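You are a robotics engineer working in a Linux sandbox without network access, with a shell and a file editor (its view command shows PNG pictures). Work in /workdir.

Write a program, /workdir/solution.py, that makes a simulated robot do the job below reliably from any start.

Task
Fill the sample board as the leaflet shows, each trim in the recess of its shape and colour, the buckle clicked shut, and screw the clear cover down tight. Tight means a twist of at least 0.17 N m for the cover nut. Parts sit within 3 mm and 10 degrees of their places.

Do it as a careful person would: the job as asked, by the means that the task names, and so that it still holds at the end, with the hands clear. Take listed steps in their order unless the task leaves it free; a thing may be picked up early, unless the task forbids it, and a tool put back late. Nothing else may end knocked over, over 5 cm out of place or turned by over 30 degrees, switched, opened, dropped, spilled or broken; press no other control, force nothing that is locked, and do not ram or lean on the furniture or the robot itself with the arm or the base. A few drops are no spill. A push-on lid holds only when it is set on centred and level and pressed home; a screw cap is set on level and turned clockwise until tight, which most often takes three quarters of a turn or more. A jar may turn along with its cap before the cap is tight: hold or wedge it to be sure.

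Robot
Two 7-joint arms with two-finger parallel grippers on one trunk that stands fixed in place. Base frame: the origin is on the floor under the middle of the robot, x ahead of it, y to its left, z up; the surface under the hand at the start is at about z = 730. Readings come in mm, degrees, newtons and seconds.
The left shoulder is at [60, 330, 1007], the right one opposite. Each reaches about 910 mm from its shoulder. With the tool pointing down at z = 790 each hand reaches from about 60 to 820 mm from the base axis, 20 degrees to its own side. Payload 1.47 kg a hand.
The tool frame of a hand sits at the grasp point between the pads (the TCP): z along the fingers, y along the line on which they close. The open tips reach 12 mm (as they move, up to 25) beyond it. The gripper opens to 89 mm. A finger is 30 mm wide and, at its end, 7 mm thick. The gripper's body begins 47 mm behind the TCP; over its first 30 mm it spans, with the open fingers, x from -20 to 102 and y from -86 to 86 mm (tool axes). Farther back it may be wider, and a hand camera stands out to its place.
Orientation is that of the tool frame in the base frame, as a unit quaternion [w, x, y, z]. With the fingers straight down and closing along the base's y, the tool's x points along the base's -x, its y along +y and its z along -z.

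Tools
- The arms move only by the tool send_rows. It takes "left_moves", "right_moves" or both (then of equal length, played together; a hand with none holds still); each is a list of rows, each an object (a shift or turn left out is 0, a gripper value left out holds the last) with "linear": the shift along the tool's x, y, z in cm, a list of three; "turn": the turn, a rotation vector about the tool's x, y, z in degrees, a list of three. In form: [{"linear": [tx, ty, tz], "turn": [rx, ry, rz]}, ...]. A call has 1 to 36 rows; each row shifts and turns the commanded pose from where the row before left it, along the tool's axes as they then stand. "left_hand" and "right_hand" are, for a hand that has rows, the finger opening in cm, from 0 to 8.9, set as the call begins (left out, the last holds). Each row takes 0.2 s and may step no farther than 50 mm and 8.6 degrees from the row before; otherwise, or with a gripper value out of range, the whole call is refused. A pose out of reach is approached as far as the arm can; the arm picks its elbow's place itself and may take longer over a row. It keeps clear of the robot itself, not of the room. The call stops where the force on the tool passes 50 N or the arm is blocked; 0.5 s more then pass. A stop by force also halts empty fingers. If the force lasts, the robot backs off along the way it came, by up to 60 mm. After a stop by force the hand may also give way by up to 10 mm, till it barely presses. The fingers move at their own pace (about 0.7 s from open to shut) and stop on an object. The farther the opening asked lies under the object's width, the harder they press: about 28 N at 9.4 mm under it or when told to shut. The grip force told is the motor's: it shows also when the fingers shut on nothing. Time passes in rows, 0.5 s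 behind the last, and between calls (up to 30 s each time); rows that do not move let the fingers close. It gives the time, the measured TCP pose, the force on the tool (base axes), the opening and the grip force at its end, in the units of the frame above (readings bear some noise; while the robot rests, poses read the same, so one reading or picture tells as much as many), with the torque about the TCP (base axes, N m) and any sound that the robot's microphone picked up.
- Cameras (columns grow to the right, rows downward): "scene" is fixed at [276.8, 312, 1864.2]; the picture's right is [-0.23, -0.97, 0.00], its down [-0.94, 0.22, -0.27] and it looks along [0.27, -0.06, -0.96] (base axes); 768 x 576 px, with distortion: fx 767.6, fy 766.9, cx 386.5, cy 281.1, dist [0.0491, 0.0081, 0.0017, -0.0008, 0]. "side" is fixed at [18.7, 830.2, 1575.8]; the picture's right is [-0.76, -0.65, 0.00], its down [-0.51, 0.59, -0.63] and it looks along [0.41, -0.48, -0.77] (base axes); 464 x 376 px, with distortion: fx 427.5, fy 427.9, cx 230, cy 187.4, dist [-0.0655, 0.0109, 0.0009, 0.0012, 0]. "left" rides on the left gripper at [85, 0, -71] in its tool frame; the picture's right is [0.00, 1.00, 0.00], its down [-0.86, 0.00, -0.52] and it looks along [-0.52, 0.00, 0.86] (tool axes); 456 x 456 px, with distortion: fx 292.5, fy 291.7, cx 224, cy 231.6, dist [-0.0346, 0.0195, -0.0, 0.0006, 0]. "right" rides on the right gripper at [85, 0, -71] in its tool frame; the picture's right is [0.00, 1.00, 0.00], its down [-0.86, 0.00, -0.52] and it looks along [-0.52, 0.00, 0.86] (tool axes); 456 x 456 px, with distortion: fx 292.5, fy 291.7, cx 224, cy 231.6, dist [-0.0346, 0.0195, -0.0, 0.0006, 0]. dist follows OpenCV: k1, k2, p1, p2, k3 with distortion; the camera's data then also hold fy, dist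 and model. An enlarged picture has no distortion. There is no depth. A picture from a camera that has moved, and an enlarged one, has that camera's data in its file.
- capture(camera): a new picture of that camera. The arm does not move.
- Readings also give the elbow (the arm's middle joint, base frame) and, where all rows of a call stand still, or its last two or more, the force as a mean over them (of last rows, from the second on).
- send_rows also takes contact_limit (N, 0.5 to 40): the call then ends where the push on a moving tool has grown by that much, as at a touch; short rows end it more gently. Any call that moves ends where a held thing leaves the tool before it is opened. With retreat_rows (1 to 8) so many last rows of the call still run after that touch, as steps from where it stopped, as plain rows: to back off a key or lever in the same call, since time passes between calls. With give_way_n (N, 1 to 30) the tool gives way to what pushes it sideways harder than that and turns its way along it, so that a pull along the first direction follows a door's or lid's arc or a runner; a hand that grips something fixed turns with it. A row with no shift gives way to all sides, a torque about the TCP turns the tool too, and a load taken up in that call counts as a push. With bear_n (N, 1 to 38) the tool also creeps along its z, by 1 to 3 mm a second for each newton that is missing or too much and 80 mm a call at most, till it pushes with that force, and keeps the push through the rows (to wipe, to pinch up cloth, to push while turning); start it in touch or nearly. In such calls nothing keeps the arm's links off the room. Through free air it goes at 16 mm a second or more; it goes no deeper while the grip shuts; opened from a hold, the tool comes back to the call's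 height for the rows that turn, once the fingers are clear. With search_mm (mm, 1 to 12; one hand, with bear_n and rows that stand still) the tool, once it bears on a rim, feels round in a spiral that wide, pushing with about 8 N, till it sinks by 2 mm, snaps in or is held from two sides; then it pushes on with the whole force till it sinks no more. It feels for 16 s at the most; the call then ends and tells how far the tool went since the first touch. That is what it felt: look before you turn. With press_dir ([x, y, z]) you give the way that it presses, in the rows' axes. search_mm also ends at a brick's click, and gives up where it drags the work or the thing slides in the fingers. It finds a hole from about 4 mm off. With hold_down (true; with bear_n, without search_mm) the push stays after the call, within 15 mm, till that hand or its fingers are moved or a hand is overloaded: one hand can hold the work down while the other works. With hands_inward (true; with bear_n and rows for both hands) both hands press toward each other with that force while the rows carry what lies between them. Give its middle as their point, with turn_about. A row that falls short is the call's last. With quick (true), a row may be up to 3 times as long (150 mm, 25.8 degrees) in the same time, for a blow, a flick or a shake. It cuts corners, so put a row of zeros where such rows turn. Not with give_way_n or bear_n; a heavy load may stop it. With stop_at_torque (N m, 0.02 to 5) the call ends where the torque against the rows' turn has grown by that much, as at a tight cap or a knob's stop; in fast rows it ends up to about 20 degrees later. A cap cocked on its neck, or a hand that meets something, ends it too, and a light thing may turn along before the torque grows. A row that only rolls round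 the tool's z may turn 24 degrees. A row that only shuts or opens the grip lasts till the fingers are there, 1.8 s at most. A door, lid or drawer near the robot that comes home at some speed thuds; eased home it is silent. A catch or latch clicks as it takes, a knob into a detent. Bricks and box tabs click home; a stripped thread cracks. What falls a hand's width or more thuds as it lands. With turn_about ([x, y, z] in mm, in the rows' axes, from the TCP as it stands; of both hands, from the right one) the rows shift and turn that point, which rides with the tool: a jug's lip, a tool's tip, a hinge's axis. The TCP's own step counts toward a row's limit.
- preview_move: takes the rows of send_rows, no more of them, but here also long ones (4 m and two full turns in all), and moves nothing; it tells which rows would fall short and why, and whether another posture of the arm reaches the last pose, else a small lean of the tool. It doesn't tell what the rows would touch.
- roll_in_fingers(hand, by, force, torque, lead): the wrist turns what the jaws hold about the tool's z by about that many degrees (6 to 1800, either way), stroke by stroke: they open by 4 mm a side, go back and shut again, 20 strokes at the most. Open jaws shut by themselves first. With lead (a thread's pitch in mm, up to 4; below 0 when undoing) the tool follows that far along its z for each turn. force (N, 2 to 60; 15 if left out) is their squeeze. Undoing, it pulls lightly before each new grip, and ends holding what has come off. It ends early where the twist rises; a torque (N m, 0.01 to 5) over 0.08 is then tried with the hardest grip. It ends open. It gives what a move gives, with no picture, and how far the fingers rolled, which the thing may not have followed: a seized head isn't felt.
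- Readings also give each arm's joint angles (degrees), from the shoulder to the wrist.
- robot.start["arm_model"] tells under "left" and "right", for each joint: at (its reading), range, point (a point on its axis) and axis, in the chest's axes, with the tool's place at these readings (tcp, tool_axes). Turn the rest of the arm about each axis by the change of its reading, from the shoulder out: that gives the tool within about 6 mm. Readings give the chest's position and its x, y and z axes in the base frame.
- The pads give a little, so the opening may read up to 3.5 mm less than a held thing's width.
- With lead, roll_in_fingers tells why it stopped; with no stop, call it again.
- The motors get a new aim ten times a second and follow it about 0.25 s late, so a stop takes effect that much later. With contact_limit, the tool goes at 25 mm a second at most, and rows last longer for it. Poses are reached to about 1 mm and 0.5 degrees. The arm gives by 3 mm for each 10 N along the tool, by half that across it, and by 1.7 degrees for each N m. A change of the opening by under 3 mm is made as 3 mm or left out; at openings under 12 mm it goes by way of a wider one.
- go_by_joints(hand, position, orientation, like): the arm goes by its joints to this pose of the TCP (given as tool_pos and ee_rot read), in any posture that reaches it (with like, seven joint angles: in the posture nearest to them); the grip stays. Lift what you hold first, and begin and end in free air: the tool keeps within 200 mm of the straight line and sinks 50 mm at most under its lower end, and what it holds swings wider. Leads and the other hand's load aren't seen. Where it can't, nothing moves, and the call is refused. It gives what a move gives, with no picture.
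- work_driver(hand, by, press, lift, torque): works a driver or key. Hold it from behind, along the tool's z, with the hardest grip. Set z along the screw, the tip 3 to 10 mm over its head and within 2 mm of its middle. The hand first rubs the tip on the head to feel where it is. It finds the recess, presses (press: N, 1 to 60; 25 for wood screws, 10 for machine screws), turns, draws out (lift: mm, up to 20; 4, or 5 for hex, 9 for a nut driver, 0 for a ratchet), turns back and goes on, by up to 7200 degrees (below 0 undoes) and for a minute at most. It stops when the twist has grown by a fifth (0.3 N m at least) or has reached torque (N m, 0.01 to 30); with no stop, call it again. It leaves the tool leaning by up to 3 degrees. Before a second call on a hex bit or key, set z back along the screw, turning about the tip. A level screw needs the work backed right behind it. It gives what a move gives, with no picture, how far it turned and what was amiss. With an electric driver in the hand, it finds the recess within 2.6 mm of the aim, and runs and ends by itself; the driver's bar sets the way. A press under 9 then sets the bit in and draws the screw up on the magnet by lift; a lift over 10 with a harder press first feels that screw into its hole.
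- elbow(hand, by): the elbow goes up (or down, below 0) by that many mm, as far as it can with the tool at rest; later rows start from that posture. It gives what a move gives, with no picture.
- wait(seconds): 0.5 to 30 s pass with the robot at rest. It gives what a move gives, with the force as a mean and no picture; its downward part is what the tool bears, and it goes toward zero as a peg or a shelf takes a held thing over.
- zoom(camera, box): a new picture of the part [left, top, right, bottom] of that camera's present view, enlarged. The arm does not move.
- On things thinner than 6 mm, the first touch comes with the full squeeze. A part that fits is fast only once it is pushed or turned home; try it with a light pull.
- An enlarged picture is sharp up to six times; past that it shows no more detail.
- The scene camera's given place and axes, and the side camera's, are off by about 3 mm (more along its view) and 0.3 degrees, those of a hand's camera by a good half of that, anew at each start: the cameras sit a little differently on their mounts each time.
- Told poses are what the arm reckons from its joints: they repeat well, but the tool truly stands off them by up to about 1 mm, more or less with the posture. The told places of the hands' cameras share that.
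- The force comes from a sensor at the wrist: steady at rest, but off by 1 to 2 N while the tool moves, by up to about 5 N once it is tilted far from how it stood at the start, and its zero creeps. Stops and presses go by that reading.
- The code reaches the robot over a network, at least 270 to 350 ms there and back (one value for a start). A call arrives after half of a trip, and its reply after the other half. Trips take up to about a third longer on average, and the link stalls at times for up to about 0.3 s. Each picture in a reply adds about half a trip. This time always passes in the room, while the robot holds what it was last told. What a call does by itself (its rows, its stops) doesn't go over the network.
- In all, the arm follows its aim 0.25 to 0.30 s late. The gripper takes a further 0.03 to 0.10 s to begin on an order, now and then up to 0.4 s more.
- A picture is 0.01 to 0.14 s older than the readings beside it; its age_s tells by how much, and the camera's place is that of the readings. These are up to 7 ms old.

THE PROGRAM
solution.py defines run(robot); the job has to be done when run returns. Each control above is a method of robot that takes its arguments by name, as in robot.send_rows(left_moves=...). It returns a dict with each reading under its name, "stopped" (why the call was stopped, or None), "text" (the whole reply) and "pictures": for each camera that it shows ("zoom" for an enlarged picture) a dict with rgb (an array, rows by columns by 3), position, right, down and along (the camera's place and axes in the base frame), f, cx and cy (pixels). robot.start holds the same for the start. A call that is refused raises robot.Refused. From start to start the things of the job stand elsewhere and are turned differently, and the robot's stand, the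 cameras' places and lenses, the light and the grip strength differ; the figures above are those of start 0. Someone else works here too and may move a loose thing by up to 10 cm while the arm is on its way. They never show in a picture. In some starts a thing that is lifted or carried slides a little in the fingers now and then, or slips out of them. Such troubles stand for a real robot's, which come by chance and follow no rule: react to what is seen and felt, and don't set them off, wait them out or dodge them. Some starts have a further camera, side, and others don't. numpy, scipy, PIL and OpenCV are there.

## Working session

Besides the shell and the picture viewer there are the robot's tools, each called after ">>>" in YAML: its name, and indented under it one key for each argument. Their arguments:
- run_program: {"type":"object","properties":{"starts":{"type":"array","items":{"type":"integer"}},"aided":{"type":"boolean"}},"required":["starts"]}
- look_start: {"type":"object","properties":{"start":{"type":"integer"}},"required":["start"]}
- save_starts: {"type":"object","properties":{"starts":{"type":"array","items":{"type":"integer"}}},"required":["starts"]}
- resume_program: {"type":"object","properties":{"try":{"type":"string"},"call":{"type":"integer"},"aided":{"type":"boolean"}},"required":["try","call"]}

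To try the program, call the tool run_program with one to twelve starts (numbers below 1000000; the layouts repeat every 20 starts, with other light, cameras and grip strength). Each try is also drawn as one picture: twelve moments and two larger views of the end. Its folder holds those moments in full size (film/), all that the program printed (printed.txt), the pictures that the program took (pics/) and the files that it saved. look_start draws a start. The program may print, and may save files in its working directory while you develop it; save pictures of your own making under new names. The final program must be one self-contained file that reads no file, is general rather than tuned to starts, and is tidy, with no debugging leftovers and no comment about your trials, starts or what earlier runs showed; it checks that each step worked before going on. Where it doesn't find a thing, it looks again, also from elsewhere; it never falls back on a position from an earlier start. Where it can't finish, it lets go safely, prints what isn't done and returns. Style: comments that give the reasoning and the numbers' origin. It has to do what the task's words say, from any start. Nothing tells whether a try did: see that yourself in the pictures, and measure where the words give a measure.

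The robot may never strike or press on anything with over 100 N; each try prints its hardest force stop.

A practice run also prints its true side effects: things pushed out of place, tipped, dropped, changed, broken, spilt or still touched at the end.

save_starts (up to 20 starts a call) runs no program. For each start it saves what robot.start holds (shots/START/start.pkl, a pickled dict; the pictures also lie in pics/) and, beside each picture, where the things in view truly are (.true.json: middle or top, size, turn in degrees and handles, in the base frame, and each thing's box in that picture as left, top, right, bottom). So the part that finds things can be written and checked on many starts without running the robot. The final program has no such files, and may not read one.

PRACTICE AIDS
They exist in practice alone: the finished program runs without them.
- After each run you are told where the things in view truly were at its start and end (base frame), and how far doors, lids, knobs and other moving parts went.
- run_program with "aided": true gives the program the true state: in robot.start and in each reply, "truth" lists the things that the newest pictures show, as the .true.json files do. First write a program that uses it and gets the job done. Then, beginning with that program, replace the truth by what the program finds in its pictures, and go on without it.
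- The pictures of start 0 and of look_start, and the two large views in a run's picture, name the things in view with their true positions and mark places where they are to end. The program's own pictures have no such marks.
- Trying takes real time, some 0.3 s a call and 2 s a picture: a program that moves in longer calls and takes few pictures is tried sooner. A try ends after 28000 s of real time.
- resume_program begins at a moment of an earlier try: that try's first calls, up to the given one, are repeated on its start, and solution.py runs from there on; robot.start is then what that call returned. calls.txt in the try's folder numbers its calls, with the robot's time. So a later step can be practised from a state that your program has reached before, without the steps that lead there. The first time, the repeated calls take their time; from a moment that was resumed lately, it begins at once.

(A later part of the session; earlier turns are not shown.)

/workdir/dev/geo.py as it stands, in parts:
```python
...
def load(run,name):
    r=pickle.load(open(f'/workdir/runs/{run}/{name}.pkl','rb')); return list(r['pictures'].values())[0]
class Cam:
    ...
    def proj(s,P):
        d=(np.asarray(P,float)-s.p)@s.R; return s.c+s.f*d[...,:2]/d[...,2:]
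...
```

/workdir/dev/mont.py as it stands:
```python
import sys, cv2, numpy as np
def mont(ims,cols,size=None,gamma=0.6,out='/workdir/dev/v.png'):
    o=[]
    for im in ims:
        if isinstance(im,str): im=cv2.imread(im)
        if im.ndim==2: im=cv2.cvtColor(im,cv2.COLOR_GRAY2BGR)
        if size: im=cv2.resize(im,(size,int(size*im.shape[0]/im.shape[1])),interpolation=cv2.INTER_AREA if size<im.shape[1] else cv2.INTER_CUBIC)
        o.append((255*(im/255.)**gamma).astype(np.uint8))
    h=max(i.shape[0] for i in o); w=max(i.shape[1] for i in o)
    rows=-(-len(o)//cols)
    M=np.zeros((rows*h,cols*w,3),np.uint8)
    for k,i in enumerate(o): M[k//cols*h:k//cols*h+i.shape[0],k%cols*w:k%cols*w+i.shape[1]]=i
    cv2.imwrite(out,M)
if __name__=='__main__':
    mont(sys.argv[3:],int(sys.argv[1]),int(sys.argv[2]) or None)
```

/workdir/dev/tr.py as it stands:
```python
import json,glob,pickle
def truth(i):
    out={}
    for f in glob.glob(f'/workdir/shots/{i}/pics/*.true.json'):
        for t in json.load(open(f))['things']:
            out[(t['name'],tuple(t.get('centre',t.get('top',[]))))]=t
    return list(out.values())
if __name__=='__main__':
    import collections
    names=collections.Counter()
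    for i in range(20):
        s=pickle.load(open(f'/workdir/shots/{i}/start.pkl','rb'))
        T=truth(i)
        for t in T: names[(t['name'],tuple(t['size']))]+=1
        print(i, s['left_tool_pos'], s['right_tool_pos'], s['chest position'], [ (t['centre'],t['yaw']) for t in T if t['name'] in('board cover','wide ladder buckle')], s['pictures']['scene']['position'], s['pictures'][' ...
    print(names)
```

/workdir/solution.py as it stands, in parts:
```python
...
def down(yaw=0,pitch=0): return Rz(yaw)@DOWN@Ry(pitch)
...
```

View /workdir/dev/v.png

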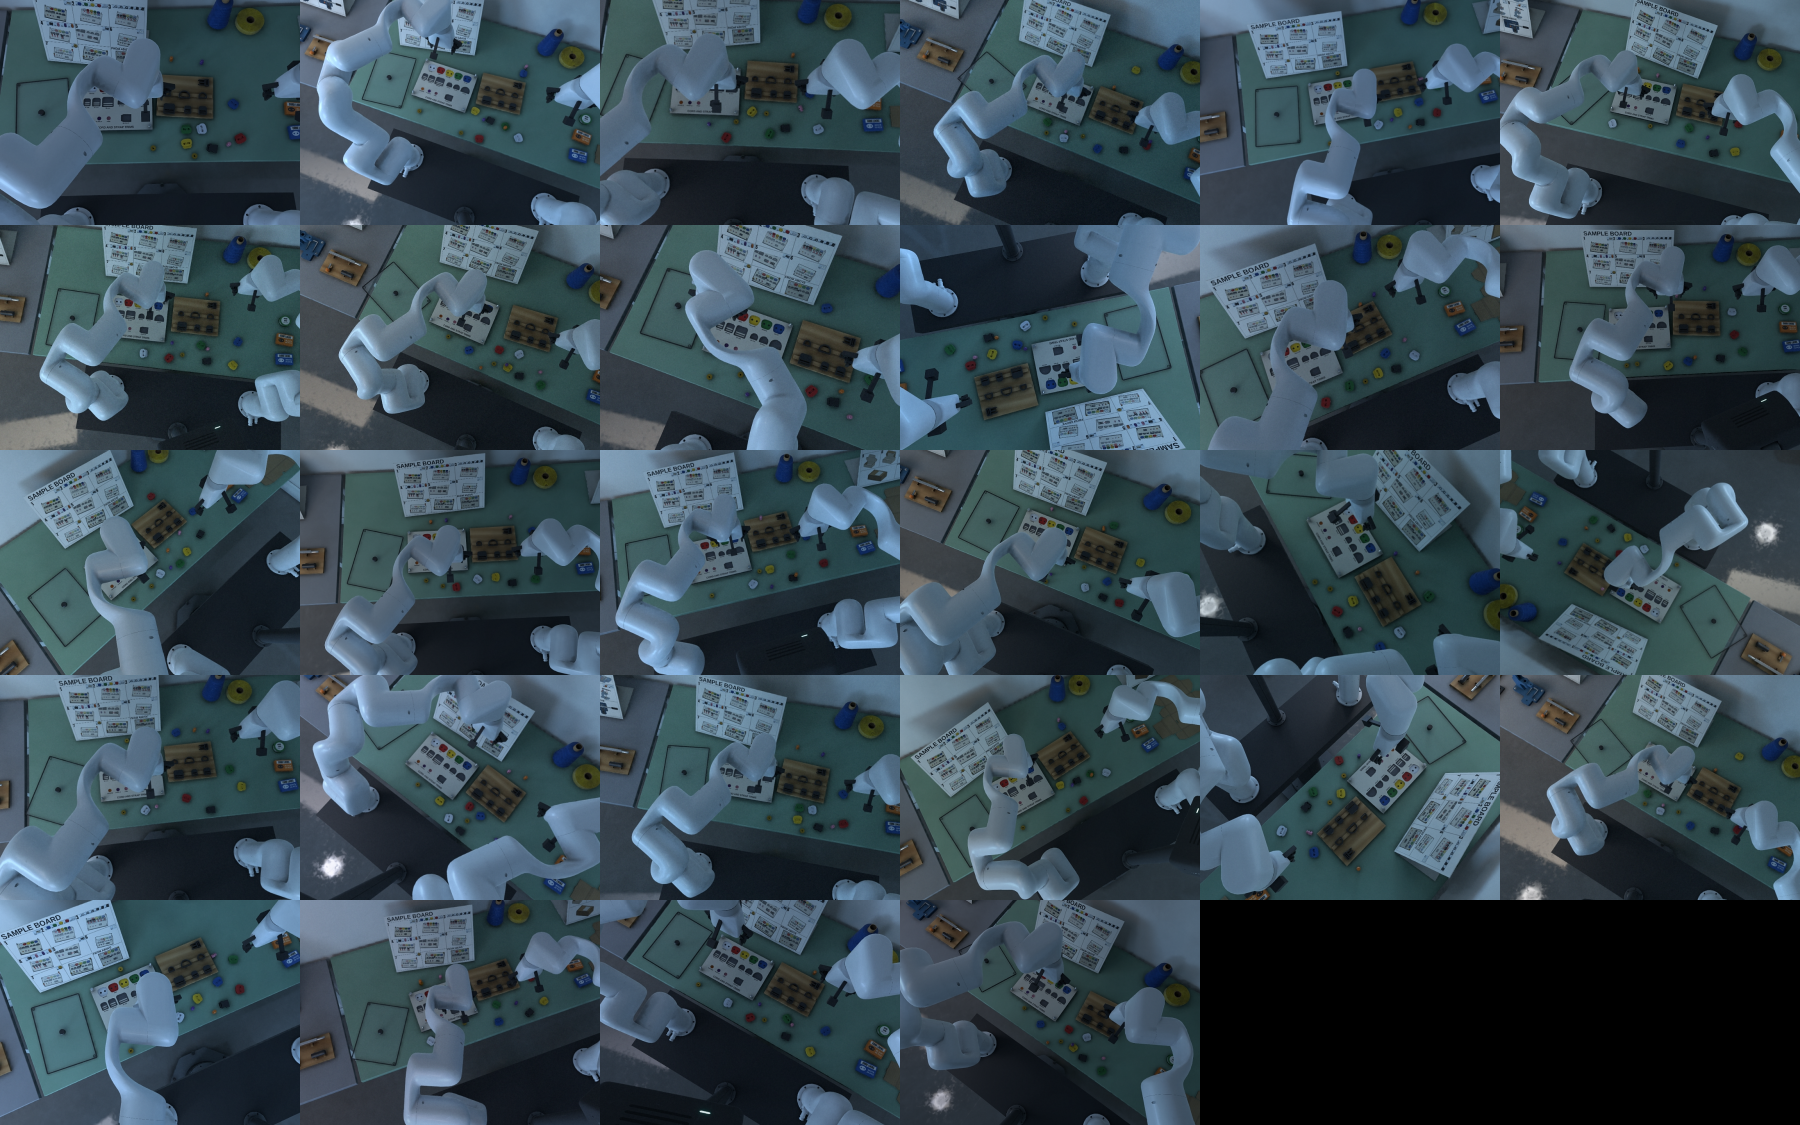

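```bash
cd /workdir/dev; cat > k.py <<'E'
from geo import *
from tr import truth
import json
ims=[]
for i in range(20):
    T=truth(i)
    for t in T:
        if (t['foot_top_z'][0] not in (730,749)) or t['tilt'] not in (0,90):
            print(i,t['name'],t['centre'],t['foot_top_z'],t['tilt'])
            for j in (i,i+20):
              s=pickle.load(open(f'/workdir/shots/{j}/start.pkl','rb'))
              for cam in ('scene',):
                pic=s['pictures'][cam]; u=proj(pic,t['centre']); r=120 if 'cover' in t['name'] else 35
                ims.append(cv2.getRectSubPix(pic['rgb'],(2*r,2*r),tuple(u))[:,:,::-1])
    L=[t for t in T if t['name'] in('sample rope lock','barrel toggle','buckle socket')]
    cl=[(a['name'][-4:],b['name'][-4:],round(float(np.hypot(*(np.array(a['centre'])-b['centre'])[:2])))) for k,a in enumerate(L) for b in L[:k] if np.hypot(*(np.array(a['centre'])-b['centre'])[:2])<56]
    if cl: print(i,cl)
    A=sorted(tuple(t['centre']) for t in T); Bq=sorted(tuple(t['centre']) for t in truth(i+20))
    if A!=Bq: print(i,'differs',np.ptp(np.array(A)-Bq,axis=0),np.mean(np.array(A)-Bq,axis=0))
mont(ims,6,250)
E
python3 k.py
```

```text
0 [('cket', 'ggle', 50)]
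0 differs [0. 1. 0.] [ 0.   -0.25  0.  ]
1 [('ggle', 'lock', 38), ('ggle', 'lock', 39), ('cket', 'ggle', 32)]
2 differs [1. 1. 0.] [ 0.06 -0.06  0.  ]
3 [('ggle', 'lock', 38)]
4 [('ggle', 'lock', 52)]
6 barrel toggle [331.0, -245.0, 757.0] [744.0, 770.0] 0
6 barrel toggle [670.0, -159.0, 755.0] [742.0, 768.0] 0
6 [('cket', 'ggle', 16)]
7 barrel toggle [722.0, -14.0, 738.0] [728.0, 747.0] 90
8 [('cket', 'ggle', 49)]
8 differs [1. 1. 0.] [-0.06  0.25  0.  ]
9 barrel toggle [521.0, 62.0, 755.0] [742.0, 768.0] 0
9 differs [1. 0. 0.] [-0.06  0.    0.  ]
10 [('ggle', 'lock', 54)]
12 [('ggle', 'lock', 54)]
13 barrel toggle [351.0, -61.0, 754.0] [741.0, 767.0] 0
13 [('ggle', 'lock', 11), ('ggle', 'lock', 40), ('cket', 'ggle', 33)]
14 barrel toggle [400.0, -269.0, 737.0] [727.0, 748.0] 90
14 differs [1. 1. 0.] [-0.06  0.12  0.  ]
15 barrel toggle [461.0, -290.0, 754.0] [741.0, 767.0] 0
15 [('ggle', 'lock', 19), ('ggle', 'lock', 33)]
16 barrel toggle [596.0, -171.0, 737.0] [727.0, 748.0] 90
16 [('ggle', 'lock', 51)]
16 differs [0. 1. 0.] [ 0.   -0.06  0.  ]
17 barrel toggle [715.0, 270.0, 756.0] [743.0, 769.0] 0
18 [('ggle', 'lock', 37)]
19 barrel toggle [309.0, -36.0, 754.0] [741.0, 767.0] 0
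19 [('ggle', 'lock', 13)]
19 differs [1. 1. 0.] [0.06 0.06 0.  ]
```

View /workdir/dev/v.png

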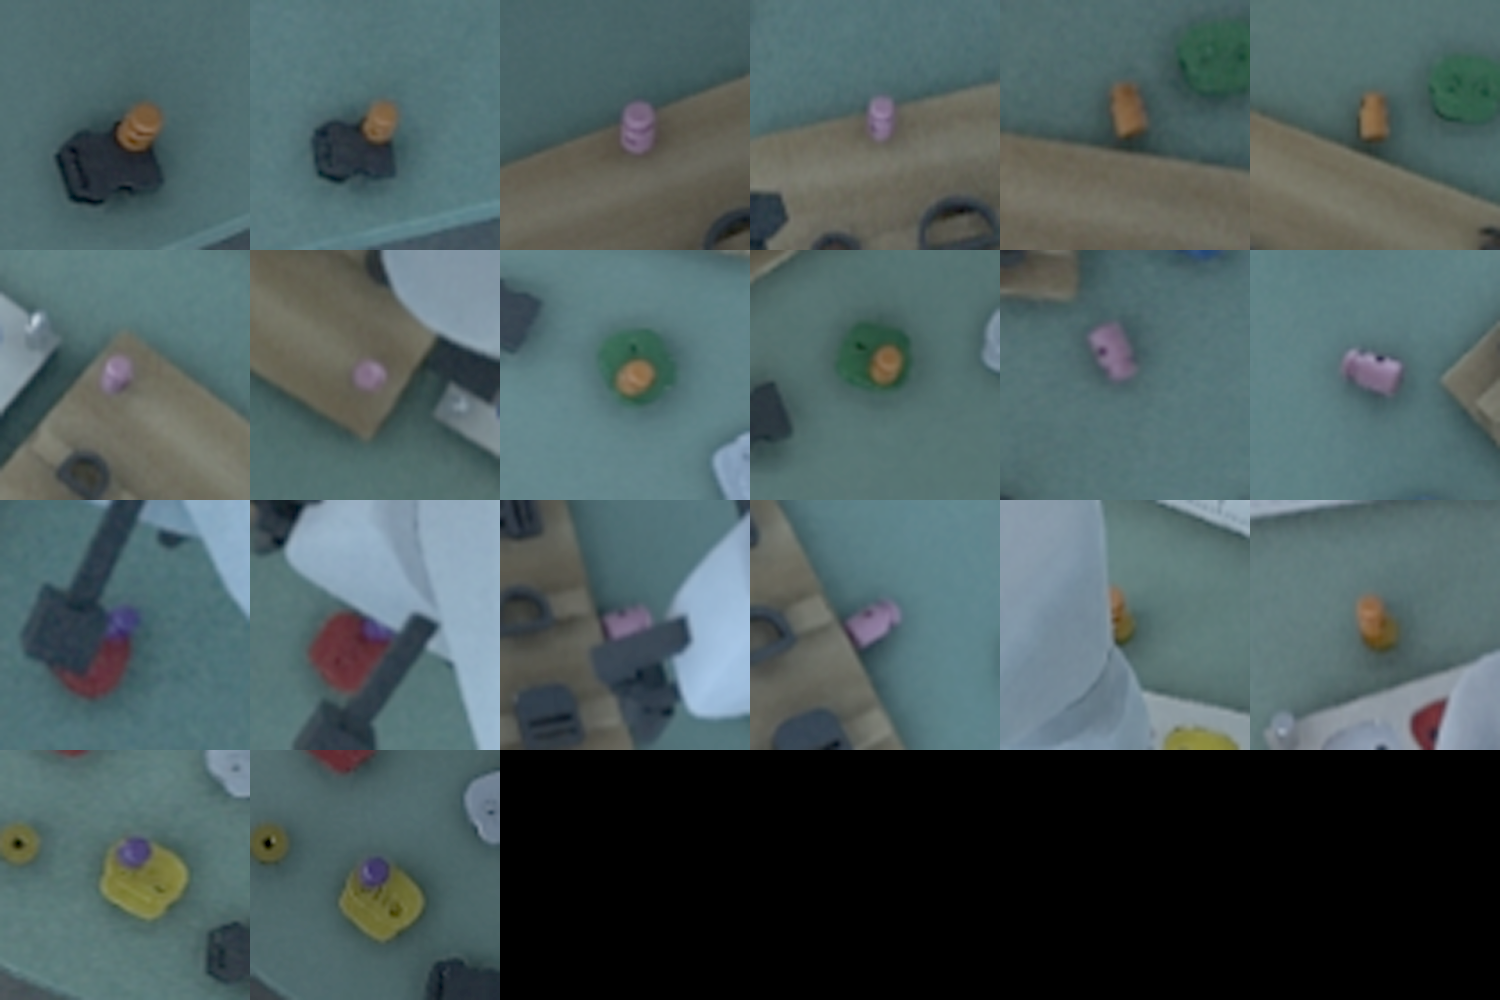

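```bash
cd /workdir
mkdir -p src; cat > src/a_geometry.py <<'E'
"""Fill the sample board, click the buckle shut and screw the cover down.

The scene camera tells roughly where things lie.  Every grasp and every fit is
then measured with the camera of the hand that does it, by laying a model of
the part over the edges in an enlarged picture.

Lengths are in mm and angles in degrees.  A pose is a 4 x 4 matrix in the base
frame's axes, with z counted from the table top.  Sizes of things were measured
in rectified close-ups unless a comment names another source.
"""
import itertools
from collections import namedtuple
from functools import cached_property

import cv2
import numpy as np
from numpy.linalg import inv, norm
from scipy.optimize import least_squares
from scipy.spatial.transform import Rotation


class Setback(Exception):
    """A step did not work; it may be tried again."""


# ---------------------------------------------------------------- geometry

def shift(x=0.0, y=0.0, z=0.0):
    pose = np.eye(4)
    pose[:3, 3] = x, y, z
    return pose


def turn(x=0.0, y=0.0, z=0.0):
    """The pose turned by a rotation vector."""
    pose = np.eye(4)
    pose[:3, :3] = cv2.Rodrigues(np.radians([float(x), float(y), float(z)]))[0]
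    return pose


def level(x, y, z, yaw):
    return shift(x, y, z) @ turn(z=yaw)


def apply(pose, points):
    return np.asarray(points, float) @ pose[:3, :3].T + pose[:3, 3]


def rotation_of(pose):
    return Rotation.from_matrix(pose[:3, :3]).as_rotvec(degrees=True)


def bearing(vector):
    return np.degrees(np.arctan2(vector[1], vector[0]))


def yaw_of(pose):
    """Read off the y axis, which stays level when a hand leans or a part lies."""
    return bearing(pose[:3, 1]) - 90


def tilt_of(pose):
    return np.degrees(np.arccos(np.clip(pose[2, 2], -1, 1)))


def wrap(angle, period=360):
    return (angle + period / 2) % period - period / 2


def apart(first, second):
    """The distance between two poses, seen from above."""
    return norm(first[:2, 3] - second[:2, 3])


def arc(radius, first=0, last=360, centre=(0, 0), step=10):
    angles = np.radians(np.linspace(first, last, int(abs(last - first) / step) + 1))
    return np.c_[np.cos(angles), np.sin(angles)] * radius + centre


def rounded(left, right, low, high, low_radius=0.0, high_radius=None):
    """A rectangle with round corners."""
    a, b = low_radius, low_radius if high_radius is None else high_radius
    return np.vstack([arc(b, 0, 90, (right - b, high - b)), arc(b, 90, 180, (left + b, high - b)),
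                      arc(a, 180, 270, (left + a, low + a)), arc(a, 270, 360, (right - a, low + a))])


def at_height(loop, z):
    return np.c_[np.asarray(loop, float), np.full(len(loop), float(z))]


def prism(loop, low, high):
    return np.vstack([at_height(loop, low), at_height(loop, high)])


def box(xs, ys, zs):
    return np.array(list(itertools.product(xs, ys, zs)), float)


def lathe(*profile, centre=(0, 0)):
    """A round solid from (radius, height) pairs."""
    return np.vstack([at_height(arc(radius, centre=centre), z) for radius, z in profile])


def hull_order(points):
    return cv2.convexHull(np.ascontiguousarray(points[:, :2], np.float32), returnPoints=False)[:, 0]


def hull(points):
    return points[hull_order(points), :2]


def grown(loop, margin):
    """The convex hull of a loop, wider by a margin all round."""
    return hull((hull(loop)[:, None] + arc(margin, step=15)).reshape(-1, 2))


def depth_inside(polygon, points):
    """How far points lie inside a convex polygon as hull() gives it; negative outside."""
    sides = np.roll(polygon, -1, 0) - polygon
    long_enough = norm(sides, axis=1) > 1e-3
    sides, corners = sides[long_enough], polygon[long_enough]
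    inward = np.c_[-sides[:, 1], sides[:, 0]] / norm(sides, axis=1)[:, None]
    return (points[..., :2] @ inward.T - (corners * inward).sum(1)).min(-1)


# ---------------------------------------------------------------- the things

class Shape:
    """A thing's form, standing on z = 0 and turned as it goes on the board.

    solids  corner points of the convex pieces that it is made of
    marks   closed lines on upward faces that show as edges
    widths  what the jaws span across its y and its x; one figure if it is round
    free    how much of its foot the finger tips leave free
    rests   the turns about its y axis in which it can come to rest
    """

    def __init__(self, solids, marks=(), widths=(), free=0.0, rests=(0,)):
        self.solids, self.marks, self.widths = list(solids), list(marks), widths
        self.free, self.rests = free, rests
        self.round = len(widths) == 1
        self.points = np.vstack(self.solids)
        self.height = self.points[:, 2].max()
        self.middle = np.array([0, 0, self.height / 2])
        self.radius = norm(self.points - self.middle, axis=1).max()

    def resting(self, x, y, floor, yaw, rest=0):
        """Its pose when it rests on a floor with its middle over x, y."""
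        pose = turn(z=yaw) @ turn(y=rest) @ shift(*-self.middle)
        return shift(x, y, floor - apply(pose, self.points)[:, 2].min()) @ pose


def rope_lock():
    """A superelliptic body with two cord holes, and a thinner plunger that stands out."""
    circle = arc(1, step=6)
    oval = np.sign(circle) * abs(circle) ** (2 / 2.6)
    body, rim = oval * (21.05, 14.4) + (0, 4.3), oval * (20.5, 13.85) + (0, 4.3)
    tab, tab_rim = rounded(-18, 18, -18.7, 0, 9, 0), rounded(-17.5, 17.5, -18.2, 0, 8.5, 0)
    solids = [np.vstack([prism(body, 0.5, 10.5), prism(rim, 0, 11)]),
              np.vstack([prism(tab, 2.5, 8.5), prism(tab_rim, 2, 9)])]
    holes = [at_height(arc(3.95, centre=(u, 0.5)), 10.6) for u in (-9.65, 9.65)]
    return Shape(solids, holes, (37.4, 42.1), free=3.5)


def strap_ring(strap):
    """A half circle on 10 mm of straight side, with a wall of 4.5 mm."""
    u, v = strap / 2 + 4.5, strap / 4 + 7.25
    hole = rounded(4.5 - u, u - 4.5, 4.5 - v, v - 4.5, 0.3, u - 4.5)
    return Shape([prism(rounded(-u, u, -v, v, 2.5, u), 0, 6)], [at_height(hole, 6)],
                 (2 * v, 2 * u), free=1.8)


def ladder_buckle(strap):
    """A plate 8 mm wider than its strap, with two slots by its square end."""
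    u, v = strap / 2 + 4, 0.275 * strap + 11
    slots = [at_height(rounded(4 - u, u - 4, low - v, high - v, 1.5), 8)
             for low, high in ((4.4, 8.6), (12.6, 17.3))]
    return Shape([prism(rounded(-u, u, -v, v, 2.5, 9.5), 0, 8)], slots, (2 * v, 2 * u), free=2.5)


def mirrored(half):
    half = np.array(half, float)
    return np.vstack([half, half[::-1] * (1, -1)])


def buckle_socket():
    """Tail, waist and mouth; the mouth opens toward +x."""
    pieces = [[(-19.9, 10.8), (-10.4, 15.8), (-6.2, 15.8), (-3.2, 13)],
              [(-8, 12.2), (8, 12.2)],
              [(4, 13), (7, 15.8), (19.9, 15.8)]]
    notches = [at_height(arc(7.4, side * -150, side * -30, (0.4, side * 19.4)), 13.5)
               for side in (1, -1)]
    marks = [np.vstack([notch, notch[::-1]]) for notch in notches]
    marks.append(at_height(rounded(-16.2, -12.6, -10, 10, 0.8), 13.5))
    return Shape([prism(mirrored(piece), 0.2, 13.5) for piece in pieces], marks,
                 (31.6, 39.8), free=4.0)


def buckle_plug():
    """A slotted head with three prongs toward -x."""
    prong = np.array([(5, 9.1), (-12, 9.1), (-22.5, 7.6), (-22.5, 9), (-17.2, 12.5), (5, 12.5)])
    pieces = [prong[[0, 1, 4, 5]], prong[[1, 2, 3, 4]] + [(1, 0), (0, 0), (0, 0), (0.3, 0)]]
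    solids = [prism(piece * (1, side), 0.8, 7.2) for piece in pieces for side in (1, -1)]
    solids += [prism(rounded(-17.6, 7, -2.5, 2.5, 2), 0.8, 7.2),
               prism(rounded(3.9, 22.5, -15.6, 15.6, 3), 0.3, 7.7)]
    slots = [at_height(rounded(u, u + 3.5, -12.3, 12.3, 1), 7.7) for u in (8.3, 14.7)]
    return Shape(solids, slots, (31.3, 45.0), free=1.5)


LOCK, SOCKET, PLUG = rope_lock(), buckle_socket(), buckle_plug()
RINGS = {strap: strap_ring(strap) for strap in (38, 25, 20)}
LADDERS = {strap: ladder_buckle(strap) for strap in (38, 25, 20)}
TOGGLE = Shape([lathe((7, 0), (7.5, 0.8), (7.5, 17), (6.4, 18)), lathe((5.3, 17), (5.3, 22)),
                lathe((6.9, 21.3), (6.9, 24.2), (5, 26))],
               widths=(15.0,), free=9.0, rests=(0, 90, 180))
NUT = Shape([lathe((7, 0), (7, 5)), lathe((10.85, 4), (10.85, 13))], [lathe((3.45, 13))],
            widths=(21.8,), free=4.0, rests=(0, 90, 180))

# The board's own frame has its origin on the table under its middle, x along its
# rows (to the right as one reads it) and y toward the row of rope locks.
BOARD_HALF, BOARD_TOP, RECESS_DEPTH = np.array([148.0, 107.0]), 16.0, 3.0
POST_TOP, STUD_TOP, COVER_THICK = 40.0, 53.7, 3.0
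STUDS = np.array([(137.0, 96.0), (-137.0, -96.0)])
POSTS = np.vstack([STUDS, STUDS * (1, -1)])
BOARD = Shape([box((-148, 148), (-107, 107), (0, BOARD_TOP))]
              + [lathe((6, BOARD_TOP), (6, POST_TOP), centre=post) for post in POSTS]
              + [lathe((3, POST_TOP), (3, STUD_TOP), centre=stud) for stud in STUDS])
E
cat > src/b_vision.py <<'E'


# ---------------------------------------------------------------- pictures

class View:
    """An undistorted picture and the pose of its camera (x right, y down, z ahead)."""

    def __init__(self, rgb, pose, focal, centre):
        self.rgb, self.pose, self.focal, self.centre = rgb, pose, focal, np.array(centre, float)
        self.size = np.array(rgb.shape[1::-1])
        self.blind = np.zeros(rgb.shape[:2], bool)      # where the robot hides the room

    def project(self, points):
        seen = (np.asarray(points, float) - self.pose[:3, 3]) @ self.pose[:3, :3]
        return self.centre + self.focal * seen[..., :2] / np.maximum(seen[..., 2:], 5.0)

    def on_plane(self, pixels, z):
        """Where the rays through some pixels meet a level plane."""
        flat = (np.asarray(pixels, float) - self.centre) / self.focal
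        rays = flat @ self.pose[:3, :2].T + self.pose[:3, 2]
        return self.pose[:3, 3] + rays * (z - self.pose[2, 3]) / np.minimum(rays[..., 2:], -1e-3)

    def pixel_size(self, points):
        return (np.asarray(points, float) - self.pose[:3, 3]) @ self.pose[:3, 2] / self.focal

    def shows(self, points):
        pixels = np.rint(self.project(points)).astype(int)
        within = ((pixels >= 2) & (pixels < self.size - 2)).all(-1)
        pixels = np.clip(pixels, 0, self.size - 1)
        return within & ~self.blind[pixels[..., 1], pixels[..., 0]]

    def mask(self, solids):
        """The pixels that convex solids cover."""
        mask = np.zeros(self.rgb.shape[:2], np.uint8)
        for solid in solids:
            fill(mask, self.project(solid))
        return mask > 0

    @cached_property
    def smooth(self):
        return cv2.GaussianBlur(self.rgb.astype(np.float32), (0, 0), 0.9)


def fill(image, pixels, value=1):
    corners = np.rint(np.clip(hull(pixels), -2e4, 2e4) * 16).astype(np.int32)
    cv2.fillConvexPoly(image, corners, value, shift=4)


def sample(image, pixels, how=cv2.INTER_LINEAR, border=cv2.BORDER_REPLICATE):
    return cv2.remap(image, pixels.astype(np.float32), None, how, borderMode=border)


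def disc(radius):
    return cv2.getStructuringElement(cv2.MORPH_ELLIPSE, (2 * int(round(radius)) + 1,) * 2)


def vertex(before, peak, after):
    """Where a parabola through three samples peaks, from the middle one."""
    return np.clip((before - after) / np.minimum(2 * (before - 2 * peak + after), -1e-9), -1, 1)


def along_loop(loop, pixels, step):
    """Evenly spread points of a closed line, and its normals there in the picture."""
    sides = np.roll(pixels, -1, 0) - pixels
    lengths = norm(sides, axis=1) + 1e-9
    ends = np.cumsum(lengths)
    stations = np.arange(step / 2, ends[-1], step)
    side = np.searchsorted(ends, stations)
    share = (1 - (ends[side] - stations) / lengths[side])[:, None]
    points = loop[side] * (1 - share) + np.roll(loop, -1, 0)[side] * share
    return points, (sides[:, ::-1] * (1, -1) / lengths[:, None])[side]


def visible_edges(view, shape, pose):
    """Points of a shape's outline and marks as a camera sees them, with their normals."""
    step = shape.radius / 20 / view.pixel_size(pose[:3, 3])
    outlines = []
    for solid in shape.solids:
        pixels = view.project(apply(pose, solid))
        order = hull_order(pixels)
        outlines.append((solid[order], pixels[order]))
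    found = []
    for loop, pixels in outlines:
        points, normals = along_loop(loop, pixels, step)
        beyond = view.project(apply(pose, points)) + normals
        outer = np.ones(len(points), bool)
        for _, other in outlines:
            outer &= depth_inside(other, beyond) < 0
        found.append((points[outer], normals[outer]))
    if tilt_of(pose) < 45:
        found += [along_loop(mark, view.project(apply(pose, mark)), step) for mark in shape.marks]
    return tuple(np.vstack(column) for column in zip(*found))


def nearest_edges(view, pixels, normals, reach):
    """How far along each normal the likeliest edge lies (pixels), and whether there is one."""
    half = int(np.ceil(1.6 * reach)) + 2
    offsets = np.arange(-half, half + 0.1, 0.5)
    lines = pixels[:, None] + offsets[:, None] * normals[:, None]
    sideways = (normals[:, ::-1] * (1, -1))[:, None]
    colours = sum(sample(view.smooth, lines + k * sideways) for k in (-1.5, 0, 1.5)) / 3
    slope = norm(colours[:, 2:] - colours[:, :-2], axis=2)
    # Contrast is taken against the brightness, so that edges in shadow count as well.
    # Grain stays under 0.02; from 0.12 on an edge is plain and only nearness decides.
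    contrast = (slope / (norm(colours[:, 1:-1], axis=2) + 25))[:, 1:-1]
    peak = (slope[:, 1:-1] >= slope[:, :-2]) & (slope[:, 1:-1] > slope[:, 2:]) & (contrast > 0.02)
    merit = peak * np.minimum(contrast, 0.12) * np.exp(-0.5 * (offsets[2:-2] / reach) ** 2)
    best, rows = merit.argmax(1), np.arange(len(pixels))
    fine = vertex(slope[rows, best], slope[rows, best + 1], slope[rows, best + 2])
    return offsets[best + 2] + fine / 2, merit[rows, best] > 0


Fit = namedtuple("Fit", "pose support")     # support: the share of the edges that were found

# How far a fit may move a thing along and about x, y and z, as standard deviations.
ON_FLOOR = (10, 10, 0, 0, 0, 20)
ANY_WAY = (10, 10, 10, 15, 15, 20)


def refine(views, shape, pose, freedom=ON_FLOOR, reach=2.0, axes=np.eye(3), edges=visible_edges):
    """Move a shape until its edges lie on those in the pictures, looking ever nearer."""
    spread = np.maximum(np.r_[freedom[:3], np.radians(freedom[3:])], 1e-6)
    moved, support = np.zeros(6), 0.0
    for near in np.geomspace(reach, 0.25, 7):
        slopes, misses, slack, wanted = [], [], [], 0
        middle = apply(pose, shape.middle)
        for view in views:
            points, normals = edges(view, shape, pose)
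            points = apply(pose, points)
            shown = view.shows(points)
            if shown.sum() < 8:
                continue
            points, normals = points[shown], normals[shown]
            pixels, size = view.project(points), view.pixel_size(points)
            offsets, found = nearest_edges(view, pixels, normals, max(near / size.mean(), 1.2))
            outward = (normals * (pixels - view.centre)).sum(1) / view.focal
            across = np.c_[normals, -outward] @ view.pose[:3, :3].T
            slopes.append(np.c_[across @ axes, np.cross(points - middle, across) @ axes][found])
            misses.append((offsets * size)[found])
            slack.append(np.maximum(0.25, 0.9 * size)[found])
            wanted += len(points)
        if sum(map(len, misses)) < 8:
            return Fit(pose, 0.0)
        slopes, misses, slack = np.vstack(slopes), np.concatenate(misses), np.concatenate(slack)
        step = np.zeros(6)
        for _ in range(4):
            # Neighbouring points err alike: all together count as 20 readings.
            weights = 20 / wanted / (slack / 2.5) ** 2
            weights = weights / (1 + ((misses - slopes @ step) / np.maximum(near / 2, slack / 2)) ** 2)
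            step = np.linalg.solve((slopes.T * weights) @ slopes + np.diag(spread ** -2.0),
                                   (slopes.T * weights) @ misses - moved / spread ** 2)
        moved += step
        pose = (shift(*(middle + axes @ step[:3])) @ turn(*np.degrees(axes @ step[3:]))
                @ shift(*-middle) @ pose)
        support = (abs(misses - slopes @ step) < slack).sum() / wanted
    return Fit(pose, support)
E
cat > dev/core.py <<'E'
import glob,sys,pickle,json,time
sys.path.insert(0,'/workdir/dev')
exec(compile(''.join(open(f).read() for f in sorted(glob.glob('/workdir/src/*.py'))),'/workdir/dev/joined.py','exec'))
open('/workdir/dev/joined.py','w').write(''.join(open(f).read() for f in sorted(glob.glob('/workdir/src/*.py'))))
from mont import mont
np.set_printoptions(precision=2,suppress=True,linewidth=200)
def draw(view,items,scale=1,crop=None,edges=None):
    im=(255*(view.rgb/255.)**.6).astype(np.uint8)[:,:,::-1]; o=np.zeros(2)
    if crop is not None:
        c=view.project(crop[0]); r=int(crop[1]/view.pixel_size(crop[0])); o=np.rint(c)-r
        im=cv2.getRectSubPix(np.ascontiguousarray(im),(2*r+1,2*r+1),tuple(np.rint(c))); scale=crop[2]/(2*r+1)
    im=cv2.resize(im,None,fx=scale,fy=scale,interpolation=cv2.INTER_CUBIC if scale>1 else cv2.INTER_AREA)
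    for shape,pose in items:
        p,n=(edges or visible_edges)(view,shape,pose)
        for u in (view.project(apply(pose,p))-o+.5)*scale-.5:
            if abs(u).max()<1e4: cv2.circle(im,tuple(np.rint(u*16).astype(int)),14,(0,0,255),-1,cv2.LINE_AA,4)
    return im
def show(pose): return f'{pose[:3,3]} yaw {wrap(yaw_of(pose)):.1f} tilt {tilt_of(pose):.1f}'
def oldview(run,name):
    pic=list(pickle.load(open(f'/workdir/runs/{run}/{name}.pkl','rb'))['pictures'].values())[0]
    D0=np.load('/workdir/dev/ba.npy')[:6]+np.array([0,.517,-.856,0,0,0])*5.8
    T=shift(*(pic['position']-[0,0,730])); T[:3,:3]=Rotation.from_matrix(np.array([pic['right'],pic['down'],pic['along']]).T).as_matrix()
    return View(pic['rgb'],T@shift(*D0[:3])@turn(*D0[3:]),pic['f'],(pic['cx'],pic['cy']))
E
cat > dev/t1.py <<'E'
from core import *
ims=[]
for shape,pose,names in ((LOCK,level(334,33.5,0,-130),'lock0 lock90 lock180 locktop lockside0 lockside-90'),(SOCKET,level(396,-77.5,0,-79),'sock0 sock90 sock180 sock-90 socktop sockside0'),(TOGGLE,level(442.5,-93.5,0,0),'tog0 togside-90 tog90 tog180 tog-90'),(NUT,level(370.6,275.5,0,0),'nuttop nutside-90'),(PLUG,level(634,-68.7,12,-88),'plugtop plugside-90 plugside0'),(RINGS[38],level(573,8.5,19,-88),'ringtop'),(LADDERS[38],level(506,67.5,19,-88),'ladtop')):
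    V=[oldview('003_start0',n) for n in names.split()]
    t=time.time();f=refine(V,shape,pose,(10,10,10,0,0,20)); print(names.split()[0],show(f.pose),round(f.support,2),round(time.time()-t,3))
    for v in V:
        g=refine([v],shape,pose,ANY_WAY); print('    ',g.pose[:3,3]-f.pose[:3,3],round(tilt_of(g.pose),1),round(g.support,2),end='')
    print()
    for v in V[:2]: ims.append(draw(v,[(shape,f.pose)],crop=(apply(f.pose,shape.middle),shape.radius*1.15,450)))
mont(ims,4,gamma=1)
E
cd dev; python3 t1.py
```

```text
lock0 [333.77  33.86   0.45] yaw -129.5 tilt 0.0 0.71 0.201
     [ 0.12 -0.01  0.42] 1.1 0.96     [0.1  0.33 0.05] 2.0 0.92     [-0.27 -0.43  0.5 ] 1.7 0.91     [ 0.3  -0.38  0.71] 2.3 0.98     [-2.3   0.5   0.27] 0.5 0.81     [0.09 1.97 0.49] 0.3 0.85
sock0 [395.82 -77.17   0.92] yaw -78.7 tilt 0.0 0.67 0.172
     [0.14 0.59 0.24] 3.2 0.89     [-0.3   1.25 -1.49] 3.1 0.91     [-1.43 -0.2  -1.23] 4.8 0.82     [-0.25 -0.25 -0.3 ] 1.6 0.83     [-0.25  0.81  0.06] 5.1 0.89     [-0.39  0.4  -0.99] 0.8 0.86
tog0 [442.27 -93.51   1.29] yaw 8.0 tilt 0.0 0.69 0.13
     [ 0.47  0.1  -0.05] 1.1 1.0     [ 0.04 -3.75 -2.3 ] 4.2 0.99     [ 0.05  0.32 -0.79] 0.3 1.0     [-0.28 -0.51 -0.08] 0.5 1.0     [ 0.15 -0.54 -0.16] 1.0 1.0
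nuttop [370.66 275.37   0.38] yaw -1.5 tilt 0.0 0.79 0.061
     [-0.78  0.81 -3.45] 4.6 0.98     [-0.17 -2.5  -0.88] 0.4 0.79
plugtop [633.85 -68.99  11.71] yaw -88.6 tilt 0.0 0.61 0.111
     [0.15 0.34 3.12] 1.6 0.91     [0.32 5.91 2.09] 0.9 0.74     [-5.12  0.62  1.96] 1.1 0.82
ringtop [571.99   8.57  19.71] yaw -88.5 tilt 0.0 1.0 0.029
     [0.03 0.05 0.03] 1.2 1.0
ladtop [505.79  67.07  19.23] yaw -88.4 tilt 0.0 0.97 0.033
     [-0.09 -0.02 -0.  ] 0.8 0.97
```

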